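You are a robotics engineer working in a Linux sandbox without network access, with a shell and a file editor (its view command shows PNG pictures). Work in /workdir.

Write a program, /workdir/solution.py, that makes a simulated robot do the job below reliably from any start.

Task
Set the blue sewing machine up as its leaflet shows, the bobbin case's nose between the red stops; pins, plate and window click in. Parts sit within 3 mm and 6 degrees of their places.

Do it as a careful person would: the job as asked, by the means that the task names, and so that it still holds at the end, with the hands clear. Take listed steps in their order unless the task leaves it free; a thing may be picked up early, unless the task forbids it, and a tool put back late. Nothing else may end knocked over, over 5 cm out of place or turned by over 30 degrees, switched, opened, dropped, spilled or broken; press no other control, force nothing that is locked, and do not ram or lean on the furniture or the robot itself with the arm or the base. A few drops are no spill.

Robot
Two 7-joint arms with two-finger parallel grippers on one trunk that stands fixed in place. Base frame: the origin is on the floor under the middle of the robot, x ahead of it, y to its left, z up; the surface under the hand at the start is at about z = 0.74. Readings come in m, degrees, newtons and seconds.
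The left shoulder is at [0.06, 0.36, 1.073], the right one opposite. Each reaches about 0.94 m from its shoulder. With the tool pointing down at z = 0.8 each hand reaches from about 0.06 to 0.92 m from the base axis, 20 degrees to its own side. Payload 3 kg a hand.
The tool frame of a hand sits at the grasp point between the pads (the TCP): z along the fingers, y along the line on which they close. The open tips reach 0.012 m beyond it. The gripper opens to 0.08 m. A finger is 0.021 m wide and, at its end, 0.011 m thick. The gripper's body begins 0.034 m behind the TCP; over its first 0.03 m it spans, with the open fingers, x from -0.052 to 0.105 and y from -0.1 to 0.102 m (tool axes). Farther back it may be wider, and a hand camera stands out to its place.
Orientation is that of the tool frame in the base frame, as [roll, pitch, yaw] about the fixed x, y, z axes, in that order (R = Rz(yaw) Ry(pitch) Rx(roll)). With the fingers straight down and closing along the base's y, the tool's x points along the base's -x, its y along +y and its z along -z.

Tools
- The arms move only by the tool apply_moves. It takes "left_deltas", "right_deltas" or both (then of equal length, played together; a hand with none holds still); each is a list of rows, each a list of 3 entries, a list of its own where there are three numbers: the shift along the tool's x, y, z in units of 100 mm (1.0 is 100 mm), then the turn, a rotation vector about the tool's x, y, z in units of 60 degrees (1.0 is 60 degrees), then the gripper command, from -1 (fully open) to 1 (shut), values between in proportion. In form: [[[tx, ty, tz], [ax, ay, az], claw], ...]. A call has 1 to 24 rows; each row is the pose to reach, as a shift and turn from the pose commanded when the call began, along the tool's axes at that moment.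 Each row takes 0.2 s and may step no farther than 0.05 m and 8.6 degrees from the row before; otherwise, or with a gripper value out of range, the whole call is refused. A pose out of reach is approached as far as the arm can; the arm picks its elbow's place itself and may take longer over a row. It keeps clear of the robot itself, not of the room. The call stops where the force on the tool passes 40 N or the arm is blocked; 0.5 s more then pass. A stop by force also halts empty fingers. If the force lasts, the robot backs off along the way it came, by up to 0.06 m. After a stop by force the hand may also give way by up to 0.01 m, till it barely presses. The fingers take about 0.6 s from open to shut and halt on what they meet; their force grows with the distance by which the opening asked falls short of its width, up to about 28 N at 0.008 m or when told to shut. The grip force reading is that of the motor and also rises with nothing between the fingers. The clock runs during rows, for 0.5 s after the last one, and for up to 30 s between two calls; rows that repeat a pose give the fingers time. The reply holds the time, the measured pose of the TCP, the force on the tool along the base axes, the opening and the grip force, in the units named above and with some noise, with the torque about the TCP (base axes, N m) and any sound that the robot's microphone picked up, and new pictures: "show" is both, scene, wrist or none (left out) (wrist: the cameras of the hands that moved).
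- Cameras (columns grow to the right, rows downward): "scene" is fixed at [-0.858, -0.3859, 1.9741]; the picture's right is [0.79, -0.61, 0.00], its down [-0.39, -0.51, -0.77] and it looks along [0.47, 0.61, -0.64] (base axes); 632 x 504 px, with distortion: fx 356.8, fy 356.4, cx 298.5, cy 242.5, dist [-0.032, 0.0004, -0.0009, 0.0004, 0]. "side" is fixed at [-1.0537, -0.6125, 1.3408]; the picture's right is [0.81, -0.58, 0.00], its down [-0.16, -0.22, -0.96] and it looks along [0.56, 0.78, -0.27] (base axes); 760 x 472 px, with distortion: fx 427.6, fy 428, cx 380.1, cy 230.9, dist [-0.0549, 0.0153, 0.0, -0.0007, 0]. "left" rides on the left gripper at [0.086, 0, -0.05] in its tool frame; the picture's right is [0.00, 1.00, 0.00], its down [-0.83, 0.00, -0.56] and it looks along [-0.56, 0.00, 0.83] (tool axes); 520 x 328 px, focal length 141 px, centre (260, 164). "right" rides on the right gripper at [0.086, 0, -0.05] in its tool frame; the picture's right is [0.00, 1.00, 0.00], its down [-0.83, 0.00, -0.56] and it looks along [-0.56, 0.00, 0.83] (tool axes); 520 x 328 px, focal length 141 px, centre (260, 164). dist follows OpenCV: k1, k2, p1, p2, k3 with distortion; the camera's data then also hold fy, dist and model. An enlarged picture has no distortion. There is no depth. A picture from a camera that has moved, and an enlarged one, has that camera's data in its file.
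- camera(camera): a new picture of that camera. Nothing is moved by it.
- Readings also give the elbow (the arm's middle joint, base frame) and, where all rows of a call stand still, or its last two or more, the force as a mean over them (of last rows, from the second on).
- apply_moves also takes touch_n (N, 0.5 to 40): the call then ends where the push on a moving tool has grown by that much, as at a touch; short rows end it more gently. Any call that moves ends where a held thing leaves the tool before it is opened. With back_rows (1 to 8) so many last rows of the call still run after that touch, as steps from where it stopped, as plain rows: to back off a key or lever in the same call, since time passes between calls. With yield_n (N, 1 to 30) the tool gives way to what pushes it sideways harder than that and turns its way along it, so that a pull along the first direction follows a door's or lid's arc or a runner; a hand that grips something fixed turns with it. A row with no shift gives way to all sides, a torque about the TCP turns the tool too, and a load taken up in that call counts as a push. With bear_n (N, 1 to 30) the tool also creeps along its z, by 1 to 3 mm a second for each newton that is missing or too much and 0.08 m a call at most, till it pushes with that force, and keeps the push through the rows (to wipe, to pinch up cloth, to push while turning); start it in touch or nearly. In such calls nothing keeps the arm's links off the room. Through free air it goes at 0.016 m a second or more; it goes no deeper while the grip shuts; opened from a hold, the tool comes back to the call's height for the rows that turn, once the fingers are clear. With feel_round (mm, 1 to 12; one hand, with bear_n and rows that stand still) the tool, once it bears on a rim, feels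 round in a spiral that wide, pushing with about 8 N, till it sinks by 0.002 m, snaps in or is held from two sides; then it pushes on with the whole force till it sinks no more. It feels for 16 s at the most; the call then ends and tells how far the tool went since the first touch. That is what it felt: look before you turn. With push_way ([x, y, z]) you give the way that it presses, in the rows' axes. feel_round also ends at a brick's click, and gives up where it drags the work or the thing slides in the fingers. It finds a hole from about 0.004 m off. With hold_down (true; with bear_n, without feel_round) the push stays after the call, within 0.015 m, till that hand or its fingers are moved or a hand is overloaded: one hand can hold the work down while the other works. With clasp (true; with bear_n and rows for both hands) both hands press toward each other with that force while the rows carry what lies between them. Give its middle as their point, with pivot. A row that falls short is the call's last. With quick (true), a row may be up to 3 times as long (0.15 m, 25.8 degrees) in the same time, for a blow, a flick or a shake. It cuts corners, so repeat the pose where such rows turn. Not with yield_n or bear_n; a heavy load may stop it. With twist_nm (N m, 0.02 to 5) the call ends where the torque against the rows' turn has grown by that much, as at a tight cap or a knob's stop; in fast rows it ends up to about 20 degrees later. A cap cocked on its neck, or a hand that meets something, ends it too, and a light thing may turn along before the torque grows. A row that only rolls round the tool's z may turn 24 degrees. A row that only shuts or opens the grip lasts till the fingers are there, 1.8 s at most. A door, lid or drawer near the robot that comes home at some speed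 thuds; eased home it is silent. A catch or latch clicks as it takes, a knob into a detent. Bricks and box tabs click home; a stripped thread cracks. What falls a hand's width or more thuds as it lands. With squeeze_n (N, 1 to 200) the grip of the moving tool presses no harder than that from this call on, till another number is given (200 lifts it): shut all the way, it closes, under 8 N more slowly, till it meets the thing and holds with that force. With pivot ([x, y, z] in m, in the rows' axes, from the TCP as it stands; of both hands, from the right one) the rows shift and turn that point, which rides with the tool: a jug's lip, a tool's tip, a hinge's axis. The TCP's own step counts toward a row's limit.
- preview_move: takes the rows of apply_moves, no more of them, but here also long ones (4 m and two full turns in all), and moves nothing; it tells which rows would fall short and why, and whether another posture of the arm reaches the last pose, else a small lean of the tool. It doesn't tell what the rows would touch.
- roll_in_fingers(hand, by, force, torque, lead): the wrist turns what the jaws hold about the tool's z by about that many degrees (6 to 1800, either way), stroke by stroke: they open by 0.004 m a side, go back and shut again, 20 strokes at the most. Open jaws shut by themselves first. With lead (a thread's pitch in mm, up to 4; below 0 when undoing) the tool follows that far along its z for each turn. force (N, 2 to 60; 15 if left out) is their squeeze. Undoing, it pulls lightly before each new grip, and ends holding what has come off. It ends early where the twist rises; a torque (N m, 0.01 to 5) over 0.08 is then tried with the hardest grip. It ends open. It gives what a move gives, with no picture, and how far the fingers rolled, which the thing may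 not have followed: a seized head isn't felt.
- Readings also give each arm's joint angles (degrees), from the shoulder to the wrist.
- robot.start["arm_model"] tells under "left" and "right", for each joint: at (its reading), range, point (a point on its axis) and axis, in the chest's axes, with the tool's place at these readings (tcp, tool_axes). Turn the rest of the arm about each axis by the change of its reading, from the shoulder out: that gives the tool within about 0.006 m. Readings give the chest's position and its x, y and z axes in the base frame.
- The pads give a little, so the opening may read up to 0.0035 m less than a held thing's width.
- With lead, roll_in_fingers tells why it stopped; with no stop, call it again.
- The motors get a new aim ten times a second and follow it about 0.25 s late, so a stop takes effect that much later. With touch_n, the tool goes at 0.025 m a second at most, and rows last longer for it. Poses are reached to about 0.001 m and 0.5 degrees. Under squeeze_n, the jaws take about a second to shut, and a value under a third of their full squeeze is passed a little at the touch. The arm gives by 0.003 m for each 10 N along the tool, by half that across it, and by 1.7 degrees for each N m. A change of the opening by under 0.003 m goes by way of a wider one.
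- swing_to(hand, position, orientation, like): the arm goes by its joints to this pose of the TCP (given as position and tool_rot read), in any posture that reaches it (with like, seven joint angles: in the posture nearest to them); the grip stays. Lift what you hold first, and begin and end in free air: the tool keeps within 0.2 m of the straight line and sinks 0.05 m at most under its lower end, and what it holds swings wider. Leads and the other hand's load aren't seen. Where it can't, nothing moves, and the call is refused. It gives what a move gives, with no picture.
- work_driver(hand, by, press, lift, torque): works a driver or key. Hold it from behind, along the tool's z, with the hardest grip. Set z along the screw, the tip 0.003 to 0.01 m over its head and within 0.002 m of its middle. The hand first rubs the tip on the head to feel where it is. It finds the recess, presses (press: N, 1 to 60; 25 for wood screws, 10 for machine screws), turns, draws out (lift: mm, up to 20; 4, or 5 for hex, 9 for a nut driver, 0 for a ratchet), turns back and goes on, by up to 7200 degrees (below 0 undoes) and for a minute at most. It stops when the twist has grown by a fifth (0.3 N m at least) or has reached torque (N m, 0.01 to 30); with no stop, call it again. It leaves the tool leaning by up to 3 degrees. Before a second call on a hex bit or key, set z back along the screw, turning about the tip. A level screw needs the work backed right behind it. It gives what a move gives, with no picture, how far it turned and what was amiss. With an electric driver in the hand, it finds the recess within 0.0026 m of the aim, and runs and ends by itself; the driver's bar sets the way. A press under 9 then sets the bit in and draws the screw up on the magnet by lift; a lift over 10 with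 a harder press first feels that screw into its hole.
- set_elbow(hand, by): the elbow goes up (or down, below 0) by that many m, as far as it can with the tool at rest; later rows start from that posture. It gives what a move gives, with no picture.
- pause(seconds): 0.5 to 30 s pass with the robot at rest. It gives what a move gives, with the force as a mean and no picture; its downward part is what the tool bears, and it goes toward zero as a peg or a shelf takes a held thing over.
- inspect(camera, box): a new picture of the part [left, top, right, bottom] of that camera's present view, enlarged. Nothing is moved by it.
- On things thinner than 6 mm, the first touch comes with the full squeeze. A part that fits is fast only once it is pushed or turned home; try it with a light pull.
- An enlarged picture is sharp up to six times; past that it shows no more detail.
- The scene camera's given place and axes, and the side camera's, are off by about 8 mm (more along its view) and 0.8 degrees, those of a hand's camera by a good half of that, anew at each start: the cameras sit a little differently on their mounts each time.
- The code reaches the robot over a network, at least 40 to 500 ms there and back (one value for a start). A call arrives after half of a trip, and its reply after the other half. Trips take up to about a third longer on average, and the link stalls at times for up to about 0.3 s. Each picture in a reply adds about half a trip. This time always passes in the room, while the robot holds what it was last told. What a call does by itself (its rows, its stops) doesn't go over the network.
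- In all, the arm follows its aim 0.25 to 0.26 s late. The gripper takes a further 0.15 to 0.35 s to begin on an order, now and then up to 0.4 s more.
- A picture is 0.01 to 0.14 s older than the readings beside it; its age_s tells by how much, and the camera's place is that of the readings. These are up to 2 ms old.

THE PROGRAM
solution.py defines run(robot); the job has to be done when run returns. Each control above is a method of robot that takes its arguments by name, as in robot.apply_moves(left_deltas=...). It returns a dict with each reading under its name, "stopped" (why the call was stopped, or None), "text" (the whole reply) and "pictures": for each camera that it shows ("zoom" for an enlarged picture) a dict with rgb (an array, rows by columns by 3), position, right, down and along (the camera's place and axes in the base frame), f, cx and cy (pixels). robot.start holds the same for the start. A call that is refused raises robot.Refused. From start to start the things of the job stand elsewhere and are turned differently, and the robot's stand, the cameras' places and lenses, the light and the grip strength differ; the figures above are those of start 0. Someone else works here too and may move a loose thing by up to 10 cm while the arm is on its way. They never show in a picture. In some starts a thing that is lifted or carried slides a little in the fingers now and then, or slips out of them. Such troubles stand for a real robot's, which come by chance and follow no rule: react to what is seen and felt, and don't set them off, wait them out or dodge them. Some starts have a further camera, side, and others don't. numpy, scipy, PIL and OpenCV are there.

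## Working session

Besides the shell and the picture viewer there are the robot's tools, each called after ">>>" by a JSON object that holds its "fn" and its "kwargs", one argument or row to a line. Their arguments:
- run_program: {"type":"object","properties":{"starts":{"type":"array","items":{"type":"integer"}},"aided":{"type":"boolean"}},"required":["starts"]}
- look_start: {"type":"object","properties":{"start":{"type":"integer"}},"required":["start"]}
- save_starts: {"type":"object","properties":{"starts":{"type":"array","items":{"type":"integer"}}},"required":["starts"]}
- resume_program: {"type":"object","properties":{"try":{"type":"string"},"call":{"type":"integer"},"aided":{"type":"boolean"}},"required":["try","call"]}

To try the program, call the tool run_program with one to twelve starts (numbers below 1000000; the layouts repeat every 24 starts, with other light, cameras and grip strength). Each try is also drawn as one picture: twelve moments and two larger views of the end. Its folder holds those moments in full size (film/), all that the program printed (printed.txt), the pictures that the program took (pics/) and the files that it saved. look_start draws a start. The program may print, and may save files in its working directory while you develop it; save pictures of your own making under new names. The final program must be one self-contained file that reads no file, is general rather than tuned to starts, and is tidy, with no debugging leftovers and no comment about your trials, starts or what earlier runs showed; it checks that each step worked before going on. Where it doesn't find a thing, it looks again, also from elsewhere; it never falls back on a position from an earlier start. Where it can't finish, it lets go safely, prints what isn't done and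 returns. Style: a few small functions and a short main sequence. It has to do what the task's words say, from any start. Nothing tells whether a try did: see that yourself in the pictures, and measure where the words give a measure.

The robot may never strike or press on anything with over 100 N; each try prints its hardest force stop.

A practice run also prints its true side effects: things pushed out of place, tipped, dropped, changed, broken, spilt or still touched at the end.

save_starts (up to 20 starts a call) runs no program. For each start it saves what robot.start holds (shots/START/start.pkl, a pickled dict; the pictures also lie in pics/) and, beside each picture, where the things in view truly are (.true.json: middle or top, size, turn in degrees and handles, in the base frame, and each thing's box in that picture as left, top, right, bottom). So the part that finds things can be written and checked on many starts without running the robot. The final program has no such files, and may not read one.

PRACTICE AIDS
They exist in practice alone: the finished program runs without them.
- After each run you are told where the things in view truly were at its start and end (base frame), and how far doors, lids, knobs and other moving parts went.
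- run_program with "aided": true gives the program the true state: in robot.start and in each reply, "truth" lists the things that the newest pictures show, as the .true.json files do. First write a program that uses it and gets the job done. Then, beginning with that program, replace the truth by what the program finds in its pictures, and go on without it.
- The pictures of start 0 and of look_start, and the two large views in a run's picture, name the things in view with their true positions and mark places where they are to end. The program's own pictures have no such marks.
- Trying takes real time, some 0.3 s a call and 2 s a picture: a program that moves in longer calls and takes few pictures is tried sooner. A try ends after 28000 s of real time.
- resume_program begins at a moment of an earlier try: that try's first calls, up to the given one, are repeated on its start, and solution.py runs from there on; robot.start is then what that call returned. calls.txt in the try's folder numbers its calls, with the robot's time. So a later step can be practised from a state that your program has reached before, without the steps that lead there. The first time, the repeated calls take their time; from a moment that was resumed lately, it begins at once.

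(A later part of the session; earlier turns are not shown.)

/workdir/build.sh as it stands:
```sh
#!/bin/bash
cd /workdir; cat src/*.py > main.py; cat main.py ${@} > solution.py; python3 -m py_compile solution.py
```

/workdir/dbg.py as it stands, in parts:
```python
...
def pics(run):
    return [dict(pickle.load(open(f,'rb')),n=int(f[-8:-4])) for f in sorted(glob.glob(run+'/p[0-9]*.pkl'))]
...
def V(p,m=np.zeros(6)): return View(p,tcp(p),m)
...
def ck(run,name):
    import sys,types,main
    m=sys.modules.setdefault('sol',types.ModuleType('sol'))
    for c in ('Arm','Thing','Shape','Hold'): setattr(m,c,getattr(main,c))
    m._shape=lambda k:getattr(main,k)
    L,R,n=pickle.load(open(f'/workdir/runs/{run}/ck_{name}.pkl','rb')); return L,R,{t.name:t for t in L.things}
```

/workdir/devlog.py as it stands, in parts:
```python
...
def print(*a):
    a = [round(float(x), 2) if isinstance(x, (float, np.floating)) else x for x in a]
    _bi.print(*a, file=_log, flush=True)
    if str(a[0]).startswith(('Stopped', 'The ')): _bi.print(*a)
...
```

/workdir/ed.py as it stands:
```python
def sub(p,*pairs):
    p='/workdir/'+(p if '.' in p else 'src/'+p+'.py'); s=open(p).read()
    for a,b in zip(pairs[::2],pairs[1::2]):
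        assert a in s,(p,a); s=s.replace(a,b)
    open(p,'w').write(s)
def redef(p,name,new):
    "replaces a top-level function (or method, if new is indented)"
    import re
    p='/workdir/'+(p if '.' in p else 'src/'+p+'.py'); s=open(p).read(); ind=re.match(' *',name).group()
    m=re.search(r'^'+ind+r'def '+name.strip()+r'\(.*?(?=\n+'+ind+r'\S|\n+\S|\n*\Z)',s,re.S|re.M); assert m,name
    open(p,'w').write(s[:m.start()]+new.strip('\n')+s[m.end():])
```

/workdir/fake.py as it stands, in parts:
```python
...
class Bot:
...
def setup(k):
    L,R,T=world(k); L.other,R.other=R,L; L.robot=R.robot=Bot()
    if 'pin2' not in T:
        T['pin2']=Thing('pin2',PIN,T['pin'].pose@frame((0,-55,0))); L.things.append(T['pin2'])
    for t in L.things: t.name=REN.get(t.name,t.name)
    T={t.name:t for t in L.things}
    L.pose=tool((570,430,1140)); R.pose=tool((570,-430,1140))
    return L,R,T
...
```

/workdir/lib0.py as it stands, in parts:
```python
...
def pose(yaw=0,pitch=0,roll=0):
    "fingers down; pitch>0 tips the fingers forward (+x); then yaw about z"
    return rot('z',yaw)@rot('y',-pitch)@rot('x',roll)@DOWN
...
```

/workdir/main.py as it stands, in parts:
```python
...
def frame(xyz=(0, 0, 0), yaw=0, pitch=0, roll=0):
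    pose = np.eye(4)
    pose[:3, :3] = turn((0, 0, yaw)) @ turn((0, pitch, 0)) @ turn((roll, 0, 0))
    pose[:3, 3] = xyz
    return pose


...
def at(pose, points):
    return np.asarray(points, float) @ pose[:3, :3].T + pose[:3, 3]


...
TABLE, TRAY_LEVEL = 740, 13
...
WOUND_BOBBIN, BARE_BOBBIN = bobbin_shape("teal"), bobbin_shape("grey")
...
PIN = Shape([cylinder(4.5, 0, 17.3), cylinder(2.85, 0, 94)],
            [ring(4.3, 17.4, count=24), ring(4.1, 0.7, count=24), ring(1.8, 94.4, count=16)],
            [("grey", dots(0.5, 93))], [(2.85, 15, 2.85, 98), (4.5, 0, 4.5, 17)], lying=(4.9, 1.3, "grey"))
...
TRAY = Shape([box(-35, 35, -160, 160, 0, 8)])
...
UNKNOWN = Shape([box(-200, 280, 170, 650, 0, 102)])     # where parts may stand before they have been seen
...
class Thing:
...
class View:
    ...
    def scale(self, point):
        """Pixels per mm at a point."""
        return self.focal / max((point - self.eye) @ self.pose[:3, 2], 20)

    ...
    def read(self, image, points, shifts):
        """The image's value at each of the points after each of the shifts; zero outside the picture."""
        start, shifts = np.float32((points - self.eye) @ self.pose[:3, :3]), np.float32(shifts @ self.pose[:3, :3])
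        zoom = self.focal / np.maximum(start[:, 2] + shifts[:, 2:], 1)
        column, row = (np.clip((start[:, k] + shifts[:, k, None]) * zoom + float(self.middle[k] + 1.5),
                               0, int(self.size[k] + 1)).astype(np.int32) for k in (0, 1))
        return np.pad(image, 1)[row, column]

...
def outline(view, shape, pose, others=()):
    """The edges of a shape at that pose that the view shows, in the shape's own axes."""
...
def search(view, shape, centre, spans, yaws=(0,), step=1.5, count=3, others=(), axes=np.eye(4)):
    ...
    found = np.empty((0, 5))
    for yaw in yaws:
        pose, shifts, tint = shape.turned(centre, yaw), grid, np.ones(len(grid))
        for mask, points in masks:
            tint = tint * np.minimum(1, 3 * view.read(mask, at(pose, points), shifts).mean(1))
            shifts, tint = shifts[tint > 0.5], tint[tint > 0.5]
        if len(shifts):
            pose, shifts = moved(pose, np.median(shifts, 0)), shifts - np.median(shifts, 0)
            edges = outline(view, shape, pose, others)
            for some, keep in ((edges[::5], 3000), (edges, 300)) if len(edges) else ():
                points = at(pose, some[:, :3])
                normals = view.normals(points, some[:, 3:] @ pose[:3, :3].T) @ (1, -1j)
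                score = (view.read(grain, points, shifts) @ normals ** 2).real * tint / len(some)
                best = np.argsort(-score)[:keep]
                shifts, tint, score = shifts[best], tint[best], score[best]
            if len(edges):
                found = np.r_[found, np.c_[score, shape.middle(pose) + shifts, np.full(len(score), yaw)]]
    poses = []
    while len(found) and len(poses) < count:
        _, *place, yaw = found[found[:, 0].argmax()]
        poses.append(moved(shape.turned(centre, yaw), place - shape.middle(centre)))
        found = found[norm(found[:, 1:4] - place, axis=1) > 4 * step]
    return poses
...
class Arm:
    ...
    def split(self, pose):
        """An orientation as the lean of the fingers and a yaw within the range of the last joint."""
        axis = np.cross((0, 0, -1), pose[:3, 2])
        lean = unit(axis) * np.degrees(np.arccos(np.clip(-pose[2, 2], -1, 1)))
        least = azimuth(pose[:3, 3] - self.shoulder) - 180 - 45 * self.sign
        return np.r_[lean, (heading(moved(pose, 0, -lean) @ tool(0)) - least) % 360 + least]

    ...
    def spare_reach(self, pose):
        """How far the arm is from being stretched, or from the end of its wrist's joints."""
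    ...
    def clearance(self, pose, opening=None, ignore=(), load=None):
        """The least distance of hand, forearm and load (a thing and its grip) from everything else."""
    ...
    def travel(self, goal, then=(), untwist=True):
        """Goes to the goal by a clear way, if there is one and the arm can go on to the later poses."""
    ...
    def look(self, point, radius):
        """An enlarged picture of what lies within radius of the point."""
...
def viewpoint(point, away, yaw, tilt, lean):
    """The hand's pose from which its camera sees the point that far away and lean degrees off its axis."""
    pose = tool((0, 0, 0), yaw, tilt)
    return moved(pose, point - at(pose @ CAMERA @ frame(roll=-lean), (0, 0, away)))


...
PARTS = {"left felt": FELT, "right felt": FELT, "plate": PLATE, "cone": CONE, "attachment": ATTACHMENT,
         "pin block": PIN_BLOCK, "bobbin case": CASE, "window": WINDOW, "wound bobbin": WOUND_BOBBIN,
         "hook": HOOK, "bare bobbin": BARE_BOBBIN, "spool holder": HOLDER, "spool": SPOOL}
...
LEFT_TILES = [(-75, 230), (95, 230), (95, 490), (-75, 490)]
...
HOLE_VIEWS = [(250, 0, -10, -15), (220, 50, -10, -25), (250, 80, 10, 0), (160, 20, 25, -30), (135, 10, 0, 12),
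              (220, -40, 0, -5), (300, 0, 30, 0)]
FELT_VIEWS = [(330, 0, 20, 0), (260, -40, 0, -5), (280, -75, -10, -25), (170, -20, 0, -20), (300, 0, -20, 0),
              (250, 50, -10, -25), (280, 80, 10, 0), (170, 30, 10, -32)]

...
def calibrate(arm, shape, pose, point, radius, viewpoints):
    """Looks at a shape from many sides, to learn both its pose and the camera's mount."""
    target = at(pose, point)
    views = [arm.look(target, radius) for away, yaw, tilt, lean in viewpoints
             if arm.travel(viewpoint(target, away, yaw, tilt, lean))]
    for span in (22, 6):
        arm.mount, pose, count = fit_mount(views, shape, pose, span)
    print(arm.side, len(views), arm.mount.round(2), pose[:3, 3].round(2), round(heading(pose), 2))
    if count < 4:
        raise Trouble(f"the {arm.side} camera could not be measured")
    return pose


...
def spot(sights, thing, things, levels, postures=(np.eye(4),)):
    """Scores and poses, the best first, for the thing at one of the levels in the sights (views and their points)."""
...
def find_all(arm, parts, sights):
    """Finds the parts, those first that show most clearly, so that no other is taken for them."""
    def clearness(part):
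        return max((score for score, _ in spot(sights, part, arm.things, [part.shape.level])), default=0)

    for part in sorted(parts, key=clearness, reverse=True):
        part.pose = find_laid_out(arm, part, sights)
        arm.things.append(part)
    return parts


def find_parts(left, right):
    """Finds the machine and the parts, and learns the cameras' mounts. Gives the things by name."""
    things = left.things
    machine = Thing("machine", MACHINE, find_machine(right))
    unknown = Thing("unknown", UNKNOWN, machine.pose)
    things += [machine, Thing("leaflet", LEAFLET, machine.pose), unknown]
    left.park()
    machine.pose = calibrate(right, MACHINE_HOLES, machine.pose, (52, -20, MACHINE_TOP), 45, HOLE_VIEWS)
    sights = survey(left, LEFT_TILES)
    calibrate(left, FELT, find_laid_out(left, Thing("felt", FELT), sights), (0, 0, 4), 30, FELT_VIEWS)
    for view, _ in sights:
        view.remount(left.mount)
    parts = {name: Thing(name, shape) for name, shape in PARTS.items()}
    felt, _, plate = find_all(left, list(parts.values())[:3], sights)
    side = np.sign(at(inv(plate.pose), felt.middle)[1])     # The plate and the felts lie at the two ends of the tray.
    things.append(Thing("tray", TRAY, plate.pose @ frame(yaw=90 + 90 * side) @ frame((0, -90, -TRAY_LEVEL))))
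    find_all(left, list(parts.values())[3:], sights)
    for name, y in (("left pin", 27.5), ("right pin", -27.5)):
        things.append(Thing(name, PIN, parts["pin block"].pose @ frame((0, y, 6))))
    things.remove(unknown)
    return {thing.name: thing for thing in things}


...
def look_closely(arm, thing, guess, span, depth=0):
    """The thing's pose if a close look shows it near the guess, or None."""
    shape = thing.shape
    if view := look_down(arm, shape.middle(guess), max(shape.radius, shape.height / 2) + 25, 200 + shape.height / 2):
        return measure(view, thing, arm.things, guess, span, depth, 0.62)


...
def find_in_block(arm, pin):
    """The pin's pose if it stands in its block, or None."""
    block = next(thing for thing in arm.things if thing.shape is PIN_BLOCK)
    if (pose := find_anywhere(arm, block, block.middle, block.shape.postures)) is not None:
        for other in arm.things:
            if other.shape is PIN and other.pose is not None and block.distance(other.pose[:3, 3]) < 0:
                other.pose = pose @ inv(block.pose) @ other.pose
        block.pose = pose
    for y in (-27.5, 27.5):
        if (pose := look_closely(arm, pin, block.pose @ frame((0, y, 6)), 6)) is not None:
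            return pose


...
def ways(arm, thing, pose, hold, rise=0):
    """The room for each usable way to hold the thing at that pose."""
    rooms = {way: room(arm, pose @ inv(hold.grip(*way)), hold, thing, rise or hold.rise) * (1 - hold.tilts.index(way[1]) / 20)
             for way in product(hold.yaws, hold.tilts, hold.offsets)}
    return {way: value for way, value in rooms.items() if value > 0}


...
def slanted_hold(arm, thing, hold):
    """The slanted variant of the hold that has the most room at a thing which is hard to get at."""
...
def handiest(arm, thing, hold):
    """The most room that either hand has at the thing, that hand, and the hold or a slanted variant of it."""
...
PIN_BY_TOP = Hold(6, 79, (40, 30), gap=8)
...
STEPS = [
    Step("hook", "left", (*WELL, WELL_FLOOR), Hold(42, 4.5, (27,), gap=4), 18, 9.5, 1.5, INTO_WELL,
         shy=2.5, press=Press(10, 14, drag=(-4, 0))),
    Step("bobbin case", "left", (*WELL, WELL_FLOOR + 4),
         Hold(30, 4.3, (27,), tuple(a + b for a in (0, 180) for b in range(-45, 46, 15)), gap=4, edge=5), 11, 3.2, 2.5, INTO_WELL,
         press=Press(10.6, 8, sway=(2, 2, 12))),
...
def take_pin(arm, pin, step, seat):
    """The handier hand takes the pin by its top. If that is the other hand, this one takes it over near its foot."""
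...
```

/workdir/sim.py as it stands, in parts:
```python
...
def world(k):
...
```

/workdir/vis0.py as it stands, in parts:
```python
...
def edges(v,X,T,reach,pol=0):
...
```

>>> {"fn": "run_program", "kwargs": {
  "starts": [88,86,93,95]
}}

```text
start 88: the program ran to its end; ended at 125 s after 93 calls; force stops 0; side effects: none; picture: runs/054_start88/film.png
truly, at the start (base frame, m): rotary hook middle [0.51, 0.028, 0.746], turned -134.0 degrees; bobbin case middle [0.58, 0.054, 0.746], turned -51.0 degrees; wound bobbin middle [0.522, 0.096, 0.746], turned 66.0 degrees; bare bobbin middle [0.568, 0.273, 0.746], turned -128.0 degrees; flat-bed attachment middle [0.802, 0.201, 0.766], turned -89.0 degrees; spool felt middle [0.696, 0.148, 0.755], turned -90.0 degrees; spool felt middle [0.695, 0.078, 0.755], turned -90.0 degrees; sewing cone middle [0.597, -0.035, 0.788], turned 21.0 degrees; thread spool middle [0.819, -0.09, 0.768], turned -120.0 degrees; spool holder middle [0.617, 0.181, 0.746], turned -40.0 degrees; hook plate middle [0.696, 0.283, 0.755], turned -90.0 degrees; bobbin window middle [0.696, 0.203, 0.758], turned -90.0 degrees; spool pin middle [0.792, 0.04, 0.793], turned -92.0 degrees; spool pin middle [0.791, -0.015, 0.793], turned -92.0 degrees; blue sewing machine handwheel middle [0.708, -0.424, 0.925], turned to 0.0 degrees (shut 0.0, open 360.0); blue sewing machine stitch dial middle [0.665, -0.362, 0.875], turned to 0.0 degrees (shut 0.0, open 240.0)
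truly, at the end (base frame, m): rotary hook middle [0.51, 0.028, 0.746], turned -134.0 degrees; bobbin case middle [0.58, 0.054, 0.746], turned -51.0 degrees; wound bobbin middle [0.522, 0.096, 0.746], turned 66.0 degrees; bare bobbin middle [0.568, 0.273, 0.746], turned -128.0 degrees; flat-bed attachment middle [0.802, 0.201, 0.766], turned -89.0 degrees; spool felt middle [0.696, 0.148, 0.755], turned -90.0 degrees; spool felt middle [0.695, 0.078, 0.755], turned -90.0 degrees; sewing cone middle [0.597, -0.035, 0.788], turned 21.0 degrees; thread spool middle [0.819, -0.09, 0.768], turned -120.0 degrees; spool holder middle [0.617, 0.181, 0.746], turned -40.0 degrees; hook plate middle [0.696, 0.283, 0.755], turned -90.0 degrees; bobbin window middle [0.696, 0.203, 0.758], turned -90.0 degrees; spool pin middle [0.792, 0.04, 0.793], turned -92.0 degrees; spool pin middle [0.791, -0.015, 0.793], turned -92.0 degrees; blue sewing machine handwheel middle [0.708, -0.424, 0.925], turned to 0.0 degrees (shut 0.0, open 360.0); blue sewing machine stitch dial middle [0.665, -0.362, 0.875], turned to 0.0 degrees (shut 0.0, open 240.0)
truly, parts that move: blue sewing machine handwheel turns from 0 (shut) to 360 (open) degrees: 0 at the start, 0 to 0 on the way, 0 at the end; blue sewing machine stitch dial turns from 0 (shut) to 240 (open) degrees: 0 at the start, 0 to 0 on the way, 0 at the end
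Stopped: the wound bobbin was not found. Not fitted: hook, bobbin case, wound bobbin, plate, window, attachment, right pin, left pin, left felt, right felt, spool, cone, bare bobbin, spool holder.

start 86: the program ran to its end; ended at 923 s after 505 calls; force stops 0; side effects: none; picture: runs/054_start86/film.png
truly, at the start (base frame, m): rotary hook middle [0.737, -0.026, 0.746], turned -128.0 degrees; bobbin case middle [0.635, 0.047, 0.746], turned -93.0 degrees; wound bobbin middle [0.564, 0.065, 0.746], turned -81.0 degrees; bare bobbin middle [0.68, 0.254, 0.746], turned 4.0 degrees; flat-bed attachment middle [0.857, 0.265, 0.766], turned -80.0 degrees; spool felt middle [0.751, 0.138, 0.755], turned -92.0 degrees; spool felt middle [0.748, 0.069, 0.755], turned -92.0 degrees; sewing cone middle [0.649, 0.343, 0.788], turned 11.0 degrees; thread spool middle [0.848, 0.135, 0.768], turned 87.0 degrees; spool holder middle [0.579, 0.135, 0.746], turned -27.0 degrees; hook plate middle [0.757, 0.273, 0.755], turned -92.0 degrees; bobbin window middle [0.753, 0.193, 0.758], turned -92.0 degrees; spool pin middle [0.883, -0.031, 0.793], turned -102.0 degrees; blue sewing machine stitch dial middle [0.715, -0.362, 0.875], turned to 0.0 degrees (shut 0.0, open 240.0); blue sewing machine handwheel middle [0.758, -0.424, 0.925], turned to 0.0 degrees (shut 0.0, open 360.0); blue sewing machine middle [0.708, -0.25, 0.869], turned -90.0 degrees
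truly, at the end (base frame, m): rotary hook middle [0.69, -0.145, 0.793], turned -53.0 degrees; bobbin case middle [0.694, -0.145, 0.797], turned -90.0 degrees; wound bobbin middle [0.688, -0.144, 0.8], turned -79.0 degrees; bare bobbin middle [0.747, -0.378, 0.989], turned 49.0 degrees; flat-bed attachment middle [0.635, -0.176, 0.786], turned 90.0 degrees; spool felt middle [0.76, -0.23, 0.982], turned 163.0 degrees; spool felt middle [0.76, -0.309, 0.982], turned 179.0 degrees; sewing cone middle [0.761, -0.23, 1.032], turned 41.0 degrees; thread spool middle [0.76, -0.31, 1.012], turned 86.0 degrees; spool holder middle [0.76, -0.311, 1.047], turned 116.0 degrees; hook plate middle [0.69, -0.145, 0.81], turned -90.0 degrees; bobbin window middle [0.69, -0.145, 0.815], turned -90.0 degrees; spool pin middle [0.76, -0.31, 1.01], turned 75.0 degrees; spool pin middle [0.76, -0.23, 1.009], turned 115.0 degrees; blue sewing machine handwheel middle [0.758, -0.424, 0.925], turned to -0.0 degrees (shut 0.0, open 360.0); blue sewing machine stitch dial middle [0.715, -0.362, 0.875], turned to 0.0 degrees (shut 0.0, open 240.0)
truly, parts that move: blue sewing machine stitch dial turns from 0 (shut) to 240 (open) degrees: 0 at the start, 0 to 0 on the way, 0 at the end; blue sewing machine handwheel turns from 0 (shut) to 360 (open) degrees: 0 at the start, 0 to 0 on the way, -0 at the end

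start 93: the program ran to its end; ended at 553 s after 295 calls; force stops 0; side effects: none; picture: runs/054_start93/film.png
truly, at the start (base frame, m): rotary hook middle [0.593, 0.292, 0.746], turned -119.0 degrees; bobbin case middle [0.581, 0.004, 0.746], turned -73.0 degrees; wound bobbin middle [0.55, 0.12, 0.746], turned -57.0 degrees; bare bobbin middle [0.596, 0.222, 0.746], turned 150.0 degrees; flat-bed attachment middle [0.787, 0.179, 0.766], turned -87.0 degrees; spool felt middle [0.684, 0.103, 0.755], turned -94.0 degrees; spool felt middle [0.68, 0.033, 0.755], turned -94.0 degrees; sewing cone middle [0.574, -0.073, 0.788], turned -121.0 degrees; thread spool middle [0.795, 0.051, 0.768], turned -42.0 degrees; spool holder middle [0.602, 0.067, 0.746], turned 73.0 degrees; hook plate middle [0.692, 0.237, 0.755], turned -94.0 degrees; bobbin window middle [0.687, 0.158, 0.758], turned -94.0 degrees; spool pin middle [0.808, -0.072, 0.793], turned -68.0 degrees; spool pin middle [0.829, -0.123, 0.793], turned -68.0 degrees; blue sewing machine stitch dial middle [0.665, -0.412, 0.875], turned to 0.0 degrees (shut 0.0, open 240.0); blue sewing machine middle [0.658, -0.3, 0.869], turned -90.0 degrees
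truly, at the end (base frame, m): rotary hook middle [0.64, -0.195, 0.793], turned -150.0 degrees; bobbin case middle [0.645, -0.194, 0.797], turned -91.0 degrees; wound bobbin middle [0.639, -0.195, 0.8], turned -70.0 degrees; bare bobbin middle [0.596, 0.222, 0.746], turned 150.0 degrees; flat-bed attachment middle [0.585, -0.225, 0.786], turned -90.0 degrees; spool felt middle [0.684, 0.103, 0.755], turned -94.0 degrees; spool felt middle [0.68, 0.033, 0.755], turned -94.0 degrees; sewing cone middle [0.574, -0.073, 0.788], turned -121.0 degrees; thread spool middle [0.795, 0.051, 0.768], turned -42.0 degrees; spool holder middle [0.602, 0.067, 0.746], turned 73.0 degrees; hook plate middle [0.64, -0.195, 0.81], turned -90.0 degrees; bobbin window middle [0.64, -0.195, 0.815], turned -90.0 degrees; spool pin middle [0.808, -0.072, 0.793], turned -68.0 degrees; spool pin middle [0.829, -0.123, 0.793], turned -68.0 degrees; blue sewing machine handwheel middle [0.708, -0.474, 0.925], turned to -0.0 degrees (shut 0.0, open 360.0); blue sewing machine stitch dial middle [0.665, -0.412, 0.875], turned to 0.0 degrees (shut 0.0, open 240.0)
truly, parts that move: blue sewing machine stitch dial turns from 0 (shut) to 240 (open) degrees: 0 at the start, 0 to 0 on the way, 0 at the end; blue sewing machine handwheel turns from 0 (shut) to 360 (open) degrees: -0 at the start, -0 to -0 on the way, -0 at the end
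Stopped: the right pin could not be fitted. Not fitted: right pin, left pin, left felt, right felt, spool, cone, bare bobbin, spool holder.

start 95: the program ran to its end; ended at 47 s after 44 calls; force stops 0; side effects: none; picture: runs/054_start95/film.png
truly, at the start (base frame, m): rotary hook middle [0.627, 0.26, 0.746], turned 48.0 degrees; bobbin case middle [0.63, 0.019, 0.746], turned -77.0 degrees; wound bobbin middle [0.612, 0.194, 0.746], turned -73.0 degrees; bare bobbin middle [0.661, 0.197, 0.746], turned -102.0 degrees; flat-bed attachment middle [0.904, 0.323, 0.766], turned -115.0 degrees; spool felt middle [0.783, 0.211, 0.755], turned -83.0 degrees; spool felt middle [0.791, 0.141, 0.755], turned -83.0 degrees; sewing cone middle [0.612, 0.408, 0.788], turned 168.0 degrees; thread spool middle [0.662, 0.149, 0.768], turned 79.0 degrees; spool holder middle [0.718, 0.022, 0.746], turned -125.0 degrees; hook plate middle [0.766, 0.345, 0.755], turned -83.0 degrees; bobbin window middle [0.776, 0.266, 0.758], turned -83.0 degrees; spool pin middle [0.905, 0.123, 0.793], turned -118.0 degrees; spool pin middle [0.88, 0.074, 0.793], turned -118.0 degrees; blue sewing machine stitch dial middle [0.765, -0.312, 0.875], turned to 0.0 degrees (shut 0.0, open 240.0); blue sewing machine middle [0.758, -0.2, 0.869], turned -90.0 degrees
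truly, at the end (base frame, m): rotary hook middle [0.627, 0.26, 0.746], turned 48.0 degrees; bobbin case middle [0.63, 0.019, 0.746], turned -77.0 degrees; wound bobbin middle [0.612, 0.194, 0.746], turned -73.0 degrees; flat-bed attachment middle [0.904, 0.323, 0.766], turned -115.0 degrees; spool felt middle [0.783, 0.211, 0.755], turned -83.0 degrees; spool felt middle [0.791, 0.141, 0.755], turned -83.0 degrees; sewing cone middle [0.612, 0.408, 0.788], turned 168.0 degrees; thread spool middle [0.662, 0.149, 0.768], turned 79.0 degrees; spool holder middle [0.718, 0.022, 0.746], turned -125.0 degrees; hook plate middle [0.766, 0.345, 0.755], turned -83.0 degrees; bobbin window middle [0.776, 0.266, 0.758], turned -83.0 degrees; spool pin middle [0.905, 0.123, 0.793], turned -118.0 degrees; spool pin middle [0.88, 0.074, 0.793], turned -118.0 degrees; blue sewing machine handwheel middle [0.808, -0.374, 0.925], turned to 0.0 degrees (shut 0.0, open 360.0); blue sewing machine stitch dial middle [0.765, -0.312, 0.875], turned to 0.0 degrees (shut 0.0, open 240.0)
truly, parts that move: blue sewing machine stitch dial turns from 0 (shut) to 240 (open) degrees: 0 at the start, 0 to 0 on the way, 0 at the end; blue sewing machine handwheel turns from 0 (shut) to 360 (open) degrees: 0 at the start, 0 to 0 on the way, 0 at the end
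Stopped: the left camera could not be measured. Not fitted: hook, bobbin case, wound bobbin, plate, window, attachment, right pin, left pin, left felt, right felt, spool, cone, bare bobbin, spool holder.
```

```bash
cd /workdir; for s in 88 95; do cut -c1-150 runs/054_start$s/log.txt | grep -v pic; done; ./sm.sh 054 | grep -A18 -E "start(86|93)" | cut -c1-330
```

```text
  mount 7 of 7 0.11
  mount 7 of 7 0.11
right 7 [ 4.07 -0.13  2.48 -0.02 -0.14  0.12] [ 657.85 -249.64  740.  ] -0.06
spot felt 0.92[ 40. 326.  15.] 0.91[ 40. 396.  15.] 0.88[ 39. 326.  15.]
  mount 7 of 7 0.14
  mount 7 of 7 0.15
left 7 [ 1.36 -0.22 -0.8   0.34 -0.06 -0.16] [695.31  77.67 753.  ] 2.91
spot left felt 0.92[ 37. 327.  15.] 0.91[ 37. 397.  15.] 0.88[ 37. 328.  15.]
spot right felt 0.92[ 37. 327.  15.] 0.91[ 37. 397.  15.] 0.88[ 37. 328.  15.]
spot plate 0.95[ 38. 532.  16.] 0.87[ 38. 532.  16.] 0.48[-33. 203.  16.]
spot plate 0.95[ 38. 532.  16.] 0.87[ 38. 532.  16.] 0.48[-33. 203.  16.]
spot left felt 0.92[ 37. 327.  15.] 0.91[ 37. 397.  15.] 0.88[ 37. 328.  15.]
spot right felt 0.91[ 37. 397.  15.] 0.80[ 37. 397.  15.] 0.57[ 37. 401.  15.]
spot cone 0.94[-61. 215.  48.] 0.78[-64. 217.  48.] 0.57[-57. 214.  48.]
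spot attachment 0.88[142. 450.  26.] 0.55[127. 450.  26.] 0.50[ 88. 511.  26.]
spot pin block 0.79[133. 263.  11.] 0.41[161. 290.  11.]
spot bobbin case 0.81[-83. 301.   6.] 0.41[-76. 293.   6.]
spot window 0.93[ 35. 455.  18.] 0.93[ 37. 452.  18.] 0.86[ 38. 452.  18.]
spot wound bobbin 0.78[-136.  344.    6.] 0.68[-136.  345.    6.] 0.45[-137.  349.    6.]
spot hook 0.84[-149.  278.    6.] 0.66[-41. 430.   6.] 0.59[-146.  273.    6.]
spot bare bobbin 0.78[-136.  344.    6.] 0.73[-91. 522.   6.] 0.68[-136.  345.    6.]
spot spool holder 0.93[-42. 431.   6.] 0.69[-84. 297.   6.] 0.63[-30. 204.   6.]
spot spool 0.88[161. 159.  28.] 0.67[-150.  275.   28.] 0.60[166. 157.  28.]
spot cone 0.94[-61. 215.  48.] 0.78[-64. 217.  48.] 0.57[-57. 214.  48.]
spot spool holder 0.96[-33. 200.   6.] 0.93[-42. 431.   6.] 0.69[-84. 297.   6.]
spot window 0.93[ 35. 455.  18.] 0.93[ 37. 452.  18.] 0.86[ 38. 452.  18.]
spot attachment 0.88[142. 450.  26.] 0.55[127. 450.  26.] 0.50[ 88. 511.  26.]
spot spool 0.88[161. 159.  28.] 0.67[-150.  275.   28.] 0.60[166. 157.  28.]
spot hook 0.84[-149.  278.    6.] 0.66[-41. 430.   6.] 0.59[-146.  273.    6.]
spot bobbin case 0.81[-83. 301.   6.] 0.41[-76. 293.   6.]
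spot pin block 0.79[133. 263.  11.] 0.41[161. 290.  11.]
spot bare bobbin 0.78[-136.  344.    6.] 0.73[-91. 522.   6.] 0.68[-136.  345.    6.]
spot wound bobbin
spot wound bobbin
spot wound bobbin
spot wound bobbin
Stopped: the wound bobbin was not found. Not fitted: hook, bobbin case, wound bobbin, plate, window, attachment, right pin, left pin, left felt, right
== end: call 93, clock 124, cpu 26
  mount 5 of 5 0.1
  mount 5 of 5 0.1
right 5 [ 3.9   2.96 -4.79  0.5   0.18  0.23] [ 757.72 -200.32  740.  ] 0.07
spot felt 0.93[ 37. 345.  15.] 0.93[ 29. 409.  15.] 0.91[ 36. 345.  15.]
  mount 3 of 3 0.09
  mount 3 of 3 0.09
left 3 [-1.47 -0.26 10.36  0.17  0.29 -0.18] [791.56 142.02 753.  ] 0.38
Stopped: the left camera could not be measured. Not fitted: hook, bobbin case, wound bobbin, plate, window, attachment, right pin, left pin, left felt
== end: call 44, clock 47, cpu 3
-- 054_start86
clear      57 
hook       57 m(-0.1,-0.9,0;-0;0.82) h(0.1>0.4;0.5,-0.1,0.9) L(-1.9,-0,10) L(0.2,-0.1,11.5) P(0.1) 
bbin case  82 m(-0.6,-0.3,0;-0.5;0.91) h(0.5>0.5;0,0,0) L(-0.5,0.2,3.6) P(-0.1) m(-0.7,0.1,0;-0.5;0.68) 
nd bobbin 109 m(-0.1,0.1,0;0;0.88) h(0.3>0.3;0,0,0) L(0.3,0.5,4.3) P(0.1) 
plate     134 m(-0.1,-0.1,0;-0.1;0.96) h(0.4>0.4;0,0,0) L(-0.3,-0.4,4.7) SNAP P(-0.4) 
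window    160 m(1.1,-0.9,0;0.5;0.91) h(0.3>0.3;0,0,0) L(0.1,-0.4,1.6) SNAP P(0.1) 
ttachment 186 m(-0.3,0.1,0;-0;0.73) h(0.6>0.6;0,0,0) L(0.5,-0.3,6.2) P(0.1) 
push      217 
right pin 217 m(-1.2,-0.6,0;0;0.79) h(0.5>0.6;-0.1,-1.2,0.2) h(0.6>0.6;0,0,0) L(0.4,-0.5,5.3) SNAP L(0.3,-0.3,1.6) 
left pin  255 m(-0.8,-0.4,0;0;0.8) h(0.5>0.6;-0.1,-0.9,0.2) h(0.6>0.7;0.2,0.4,-0.6) L(0.4,0,4.8) SNAP P(0.3) 
left felt 301 m(0.3,0.2,0;0;0.93) h(0.8>0.8;0,0,0) PUT m(1,0.1,0;0;0.99) h(0.7>0.8;-0.3,0.7,-0.1) L(0.2,0.8,33.7) m(0.4,0.2,-0.7;0;0.87) 
ight felt 344 m(-0.3,-0.5,0;0;0.94) h(0.8>0.8;0,0,0) L(-0.1,0.6,34.4) m(-0.2,0.9,0;0;0.91) 
spool     366 m(0.1,-1,0;0;0.94) h(0.7>0.8;-0.2,0.4,0.2) PUT m(0.2,0.5,0;0;0.99) h(0.8>0.8;0,0,0) L(-0.3,0,0.6) m(-0.1,0.7,0;0;0.88) 
cone      410 m(0.5,-0.3,0;0;0.96) h(0.7>0.7;0,0,0) PUT m(-1.5,0.4,0;-0;0.94) h(0.8>0.8;0,0,0) L(0.1,-0.3,-0.2) m(0.3,0.1,0;0;0.97) 
re bobbin 452 m(-0.6,-0.4,0;0;0.88) h(0.4>0.5;0.3,-0.1,-0.3) L(-0.1,-0.6,0.5) P(-0.1) 
ol holder 481 m(-0.7,0.2,0;-0;0.93) h(0.6>0.9;0.3,1.4,1.6) L(0,-0.1,1.6) m(0.4,-0.6,0;0;0.89) 
end       505 
-- 054_start88
--
-- 054_start93
clear      60 
hook       60 m(-0.1,-0.2,0;0;0.92) h(0.3>0.5;0.5,0.2,0) L(-3,0.1,10.2) L(-0,-0.4,10.6) P(0) 
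bbin case  86 m(0.2,-0.6,0;1.5;0.88) h(0.7>0.8;-1,0.9,-1.3) PUT m(2,-1.3,0;-1.5;0.93) h(0.5>0.5;0,0,0) L(0.7,0,3.6) P(0.1) m(0.2,0.5,0;-0.5;0.69) 
nd bobbin 130 m(0.7,0.2,0;0;0.86) h(0.3>0.3;0,0,0) L(1,0.5,4.6) L(-1,0.5,4.5) P(0.1) 
plate     154 m(-0.2,0.1,0;0.1;0.97) h(0.8>0.8;0,0,0) L(-0.2,0.5,4.8) SNAP P(-0.5) 
window    180 m(0,0.4,0;0;0.94) h(0.3>0.3;0,0,0) L(0.1,0,1.2) SNAP P(-0.1) 
ttachment 207 m(0.8,-1.2,0;-0.1;0.73) h(0.5>0.6;0.4,-0.7,-0.8) L(0.2,0.2,11) L(0.5,-1.2,4.7) L(0.4,-1.1,5.6) P(0.1) 
push      237 
right pin 237 !!neither hand can get at the right pin. s11.] 0.41[156. 215. 11.] m(-0,-0.5,0;0.1;0.83) m(-0.5,0.2,0;0;0.88) !!neither hand can get at the right pin. sblock 0.83[160. 204. 11.] m(0.2,-0.5,0;0;0.8) m(0.5,-0.2,0;-0;0.76) !!neither hand can get at the right pin. sblock 0.80[160. 203. 11.] m(-0,-0.5,0;0.1;0.81) m(-0.4
end       295 
-- 054_start95
end        44 
```

```bash
cd /workdir; cat sim.py | head -40; cat > t71.py <<'P'
from fake import *
L,R,T=ck('054_start93','rightpin'); L.robot=R.robot=Bot(); M=T['machine'].pose
for n in ('right pin','left pin'):
    pin=T[n]; print(n,at(inv(M),pin.middle).round())
    t=time.time(); r=handiest(L,pin,PIN_BY_TOP); print(round(r[0],1),r[1].side,r[2].tilts,r[2].yaws[0],time.time()-t)
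    for A in (L,R):
        h=main.slanted_hold(A,pin,PIN_BY_TOP); w=ways(A,pin,pin.pose,h); print(A.side,h.tilts,{k[0]:round(float(v),1) for k,v in w.items()})
OUT.clear(); st=STEPS[6]
try: main.take_pin(R,T['right pin'],st,M@frame(st.seat))
except Trouble as e: print(e)
print(OUT)
P
OMP_NUM_THREADS=1 python3 t71.py
```

```text
"offline layouts for the planner"
from dbg import *
import main
S0=pickle.load(open('/workdir/shots/0/start.pkl','rb'))
class Fake: start=S0
NM={'rotary hook':('hook',HOOK),'bobbin case':('case',CASE),'wound bobbin':('wound',WOUND_BOBBIN),'bare bobbin':('bare',BARE_BOBBIN),'flat-bed attachment':('attachment',ATTACHMENT),'sewing cone':('cone',CONE),'thread spool':('spool',SPOOL),'spool holder':('holder',HOLDER),'hook plate':('plate',PLATE),'spool pin':('pin',PIN),'spool felt':('felt',FELT),'bobbin window':('window',WINDOW)}
def world(k):
    m,th=LAY[k]; M=frame((*np.array(m)*1000,740))
    things=[Thing('machine',MACHINE,M),Thing('leaflet',LEAFLET,M)]; T={t.name:t for t in things}
    for t in th:
        n,s=NM[t['name']]
        if n in T: n+='2'
        c=np.array(t['centre'][:2])*1000; P=frame((*c,t['foot_top_z'][0]*1000),t['yaw']+90)
        if s is CASE: P=P@frame((-5.5,0,0)) 
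        T[n]=Thing(n,s,P); things.append(T[n])
    p=T['plate'].pose
    T['tray']=Thing('tray',TRAY,frame(p[:3,3]-(0,0,13)-90*p[:3,1]*np.sign(p[1,1]),heading(p))); things.append(T['tray'])
    a=T['pin'].pose
    T['block']=Thing('block',PIN_BLOCK,a@frame((0,-27.5,-6)) if 'pin2' not in T else frame((a[:3,3]+T['pin2'].pose[:3,3])/2-(0,0,6),heading(a))); things.append(T['block'])
    return Arm(Fake,'left',things),Arm(Fake,'right',things),T
right pin [171. 178.  53.]
0 left (40, 30) 0 14.927614688873291
left (np.float64(55.86231323439217),) {}
right (np.float64(-1.0089725604832083),) {}
left pin [150. 229.  53.]
8.5 left (40, 30) 0 0.25665926933288574
left (np.float64(49.42706798513883),) {283: 12.0}
right (np.float64(-73.39330011396764),) {115: 12.0}
neither hand can get at the right pin
[]
```

```bash
cd /workdir; cat > t71.py <<'P'
from fake import *
L,R,T=ck('054_start93','rightpin'); L.robot=R.robot=Bot(); M=T['machine'].pose
T['left pin'].pose=M@frame(STEPS[6].seat)
pin=T['right pin']
for A in (L,R):
    h=main.slanted_hold(A,pin,PIN_BY_TOP); w=ways(A,pin,pin.pose,h); print(A.side,h.tilts,{k[0]:round(float(v),1) for k,v in w.items()})
OUT.clear(); st=STEPS[7]
try: main.take_pin(R,T['right pin'],st,M@frame(st.seat))
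except Trouble as e: print(e)
print(OUT)
L,R,T=setup(23); M=T['machine'].pose
L.things[2:]=[Thing('unknown',UNKNOWN,M)]
for f in ('left felt','right felt'):
  p=at(T[f].pose,(0,0,4))
  print([(round(L.spare_reach(viewpoint(p,*v))),round(L.clearance(viewpoint(p,*v)))) for v in FELT_VIEWS])
p=at(M,(52,-20,240)); print([(round(R.spare_reach(viewpoint(p,*v))),round(R.clearance(viewpoint(p,*v)))) for v in HOLE_VIEWS])
P
OMP_NUM_THREADS=1 python3 t71.py; grep -h -E "^(left|right) [0-9] " runs/0[45]*/log.txt | cut -c1-7 | sort | uniq -c
```

```text
left (np.float64(73.4457605954983),) {270: 4.0}
right (np.float64(1.0293064069986946),) {}
['l270/73:4']
[(143, 75), (101, 80), (1, 99), (25, 18), (-6, 99), (2, 87), (19, 24), (52, 33)]
[(152, 75), (78, 80), (-32, 44), (0, 18), (-29, 72), (-14, 87), (10, -7), (28, 33)]
[(-89, 99), (-98, 99), (29, 99), (73, 99), (37, 31), (10, 99), (178, 99)]
      1 left 3 
      2 left 5 
      5 left 6 
     22 left 7 
      5 left 8 
      2 right 4
     20 right 5
     13 right 7
```

```bash
cd /workdir; cat > e7.py <<'P'
from ed import *
sub('e_find','''              (220, -40, 0, -5), (300, 0, 30, 0)]''','''              (220, -40, 0, -5), (300, 0, 30, 0), (200, -50, 25, 10), (190, 65, 30, -10), (150, -20, 15, -15)]''',
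'''(280, 80, 10, 0), (170, 30, 10, -32)]''','''(280, 80, 10, 0), (170, 30, 10, -32), (240, -70, 25, -10), (220, 45, 25, 10),
              (180, -20, 25, -20), (300, 70, 35, 0)]''',
'''    views = [arm.look(target, radius) for away, yaw, tilt, lean in viewpoints
             if arm.travel(viewpoint(target, away, yaw, tilt, lean))]
''','''    views = (arm.look(target, radius) for stance in viewpoints if arm.travel(viewpoint(target, *stance)))
    views = list(islice(views, 7))
''',
'''    """Finds the parts, those first that show most clearly, so that no other is taken for them."""
    def clearness(part):
        return max((score for score, _ in spot(sights, part, arm.things, [part.shape.level])), default=0)
''','''    """Finds the parts, those first that show most clearly, so that no other is taken for them."""
    def clearness(part):
        scores = [score for score, _ in spot(sights, part, arm.things, [part.shape.level])]
        return max(scores) if scores and part.shape is not BARE_BOBBIN else 0     # The wound bobbin looks like it.
''',
'''    for name, y in (("left pin", 27.5), ("right pin", -27.5)):
        things.append(Thing(name, PIN, parts["pin block"].pose @ frame((0, y, 6))))
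''','''    pins = sorted(sockets(parts["pin block"]), key=lambda pose: norm(pose[:3, 3] - left.shoulder))
    things += [Thing(name, PIN, pose) for name, pose in zip(("right pin", "left pin"), pins)]
''','''def find_parts(left, right):''','''def sockets(block):
    """The poses of the pins that stand in the block."""
    return [block.pose @ frame((0, y, 6)) for y in (-27.5, 27.5)]


def find_parts(left, right):''','''    for y in (-27.5, 27.5):
        if (pose := look_closely(arm, pin, block.pose @ frame((0, y, 6)), 6)) is not None:
''','''    for socket in sorted(sockets(block), key=lambda pose: norm(pose[:3, 3] - arm.other.shoulder)):
        if (pose := look_closely(arm, pin, socket, 6)) is not None:
''')
sub('c_vision','''    edges = outline(view, shape, pose, others)
    points = at(pose, edges[:, :3])
    normals = view.normals(points, edges[:, 3:] @ pose[:3, :3].T) @ (1, -1j)
    grain = view.grain(max(1.0, 0.4 * view.scale(pose[:3, 3])))
    return (view.read(grain, points, np.zeros((1, 3)))[0] @ normals ** 2).real / max(len(edges), 15)
''','''    edges = outline(view, shape, pose, others)
    points = at(pose, edges[:, :3])
    normals = view.normals(points, edges[:, 3:] @ pose[:3, :3].T) @ (1, -1j)
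    grain = view.grain(max(1.0, 0.4 * view.scale(pose[:3, 3])))
    count = max(len(edges), 0.45 * len(outline(view, shape, pose)), 15)
    return (view.read(grain, points, np.zeros((1, 3)))[0] @ normals ** 2).real / count
''')
P
python3 e7.py; ./build.sh devlog.py d1.py; cat > t72.py <<'P'
"offline find_all on recorded surveys"
from sim import *
import sys,re,time
from multiprocessing import Pool
REN={'case':'bobbin case','wound':'wound bobbin','bare':'bare bobbin','holder':'spool holder','felt':'left felt','felt2':'right felt','block':'pin block'}
main.print=lambda *a:None
def one(d):
    k=int(d.split('start')[1])%24; P=pics(d); 
    try: L,R,T=ck(d.split('/')[1],'hook'); mount=L.mount; M=T['machine'].pose
    except Exception:
        l=[x for x in open(d+'/log.txt') if x.startswith('left ')][0]; mount=np.array([float(x) for x in re.findall(r'-?\d+\.?\d*',l)[1:7]]); M=[p for p in P if p['cam']=='left'][0]['things']['machine']
    sv=[p for p in P if p['cam']=='left'][:4]; sights=[(V(p,mount),at(M,(*t,0))) for p,t in zip(sv,LEFT_TILES)]
    A,_,TT=world(k); true={REN.get(n,n):t for n,t in TT.items()}
    A.things[2:]=[]; A.things[0].pose=A.things[1].pose=M; sc={}
    def flo(arm,thing,sights):
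        g=spot(sights,thing,arm.things,[thing.shape.level]); 
        if not g: sc[thing.name]=(0,0); return true[thing.name].pose
        far=[s for s,p in g if norm((p-g[0][1])[:2,3])>12]; sc[thing.name]=(g[0][0],max(far,default=0)); return g[0][1]
    main.find_laid_out=flo
    parts={n:Thing(n,s) for n,s in PARTS.items()}
    felt,_,plate=main.find_all(A,list(parts.values())[:3],sights)
    side=np.sign(at(inv(plate.pose),felt.middle)[1]); A.things.append(Thing("tray",TRAY,plate.pose@frame(yaw=90+90*side)@frame((0,-90,-TRAY_LEVEL))))
    main.find_all(A,list(parts.values())[3:],sights); o=d[5:]+f' L{k}'
    for n,t in parts.items():
        e=min(norm((t.middle-u.middle)[:2]) for u in true.values() if u.shape is t.shape)
        if e>12 or sc[n][0]<.7 or (sc[n][0]-sc[n][1]<.1 and 'felt' not in n): o+=f' | {n} {"WRONG " if e>12 else ""}e{e:.0f} {sc[n][0]:.2f}/{sc[n][1]:.2f}'
    return o
if __name__=='__main__':
    ds=[d for a in sys.argv[1:] for d in sorted(glob.glob(f'runs/{a}*')) if 'start95' not in d]
    with Pool(2) as P:
        for r in P.imap(one,ds): print(r,flush=True)
P
OMP_NUM_THREADS=1 timeout 570 python3 t72.py 054 053 050 047 046 045 040
```

```text
054_start86 L14 | bare bobbin e1 0.68/0.00
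054_start88 L16
054_start93 L21
053_start108 L12 | wound bobbin e1 0.68/0.00 | bare bobbin e0 0.70/0.00 | spool e2 0.62/0.00
053_start49 L1
053_start88 L16 | bare bobbin e1 0.69/0.00
050_start25 L1 | spool holder e0 0.00/0.00
050_start41 L17 | pin block e0 0.69/0.00
050_start45 L21
050_start64 L16
050_start71 L23
050_start84 L12 | bare bobbin e0 0.69/0.00
047_start28 L4
047_start60 L12 | spool e2 0.55/0.00
047_start62 L14
047_start66 L18
046_start54 L6
046_start60 L12 | spool e1 0.63/0.00
046_start62 L14
046_start66 L18
045_start54 L6
045_start60 L12 | spool e3 0.56/0.00
045_start62 L14
045_start66 L18
040_start32 L8
040_start33 L9
040_start35 L11 | wound bobbin e1 0.70/0.00 | bare bobbin e1 0.65/0.00
040_start37 L13
040_start38 L14
040_start47 L23
```

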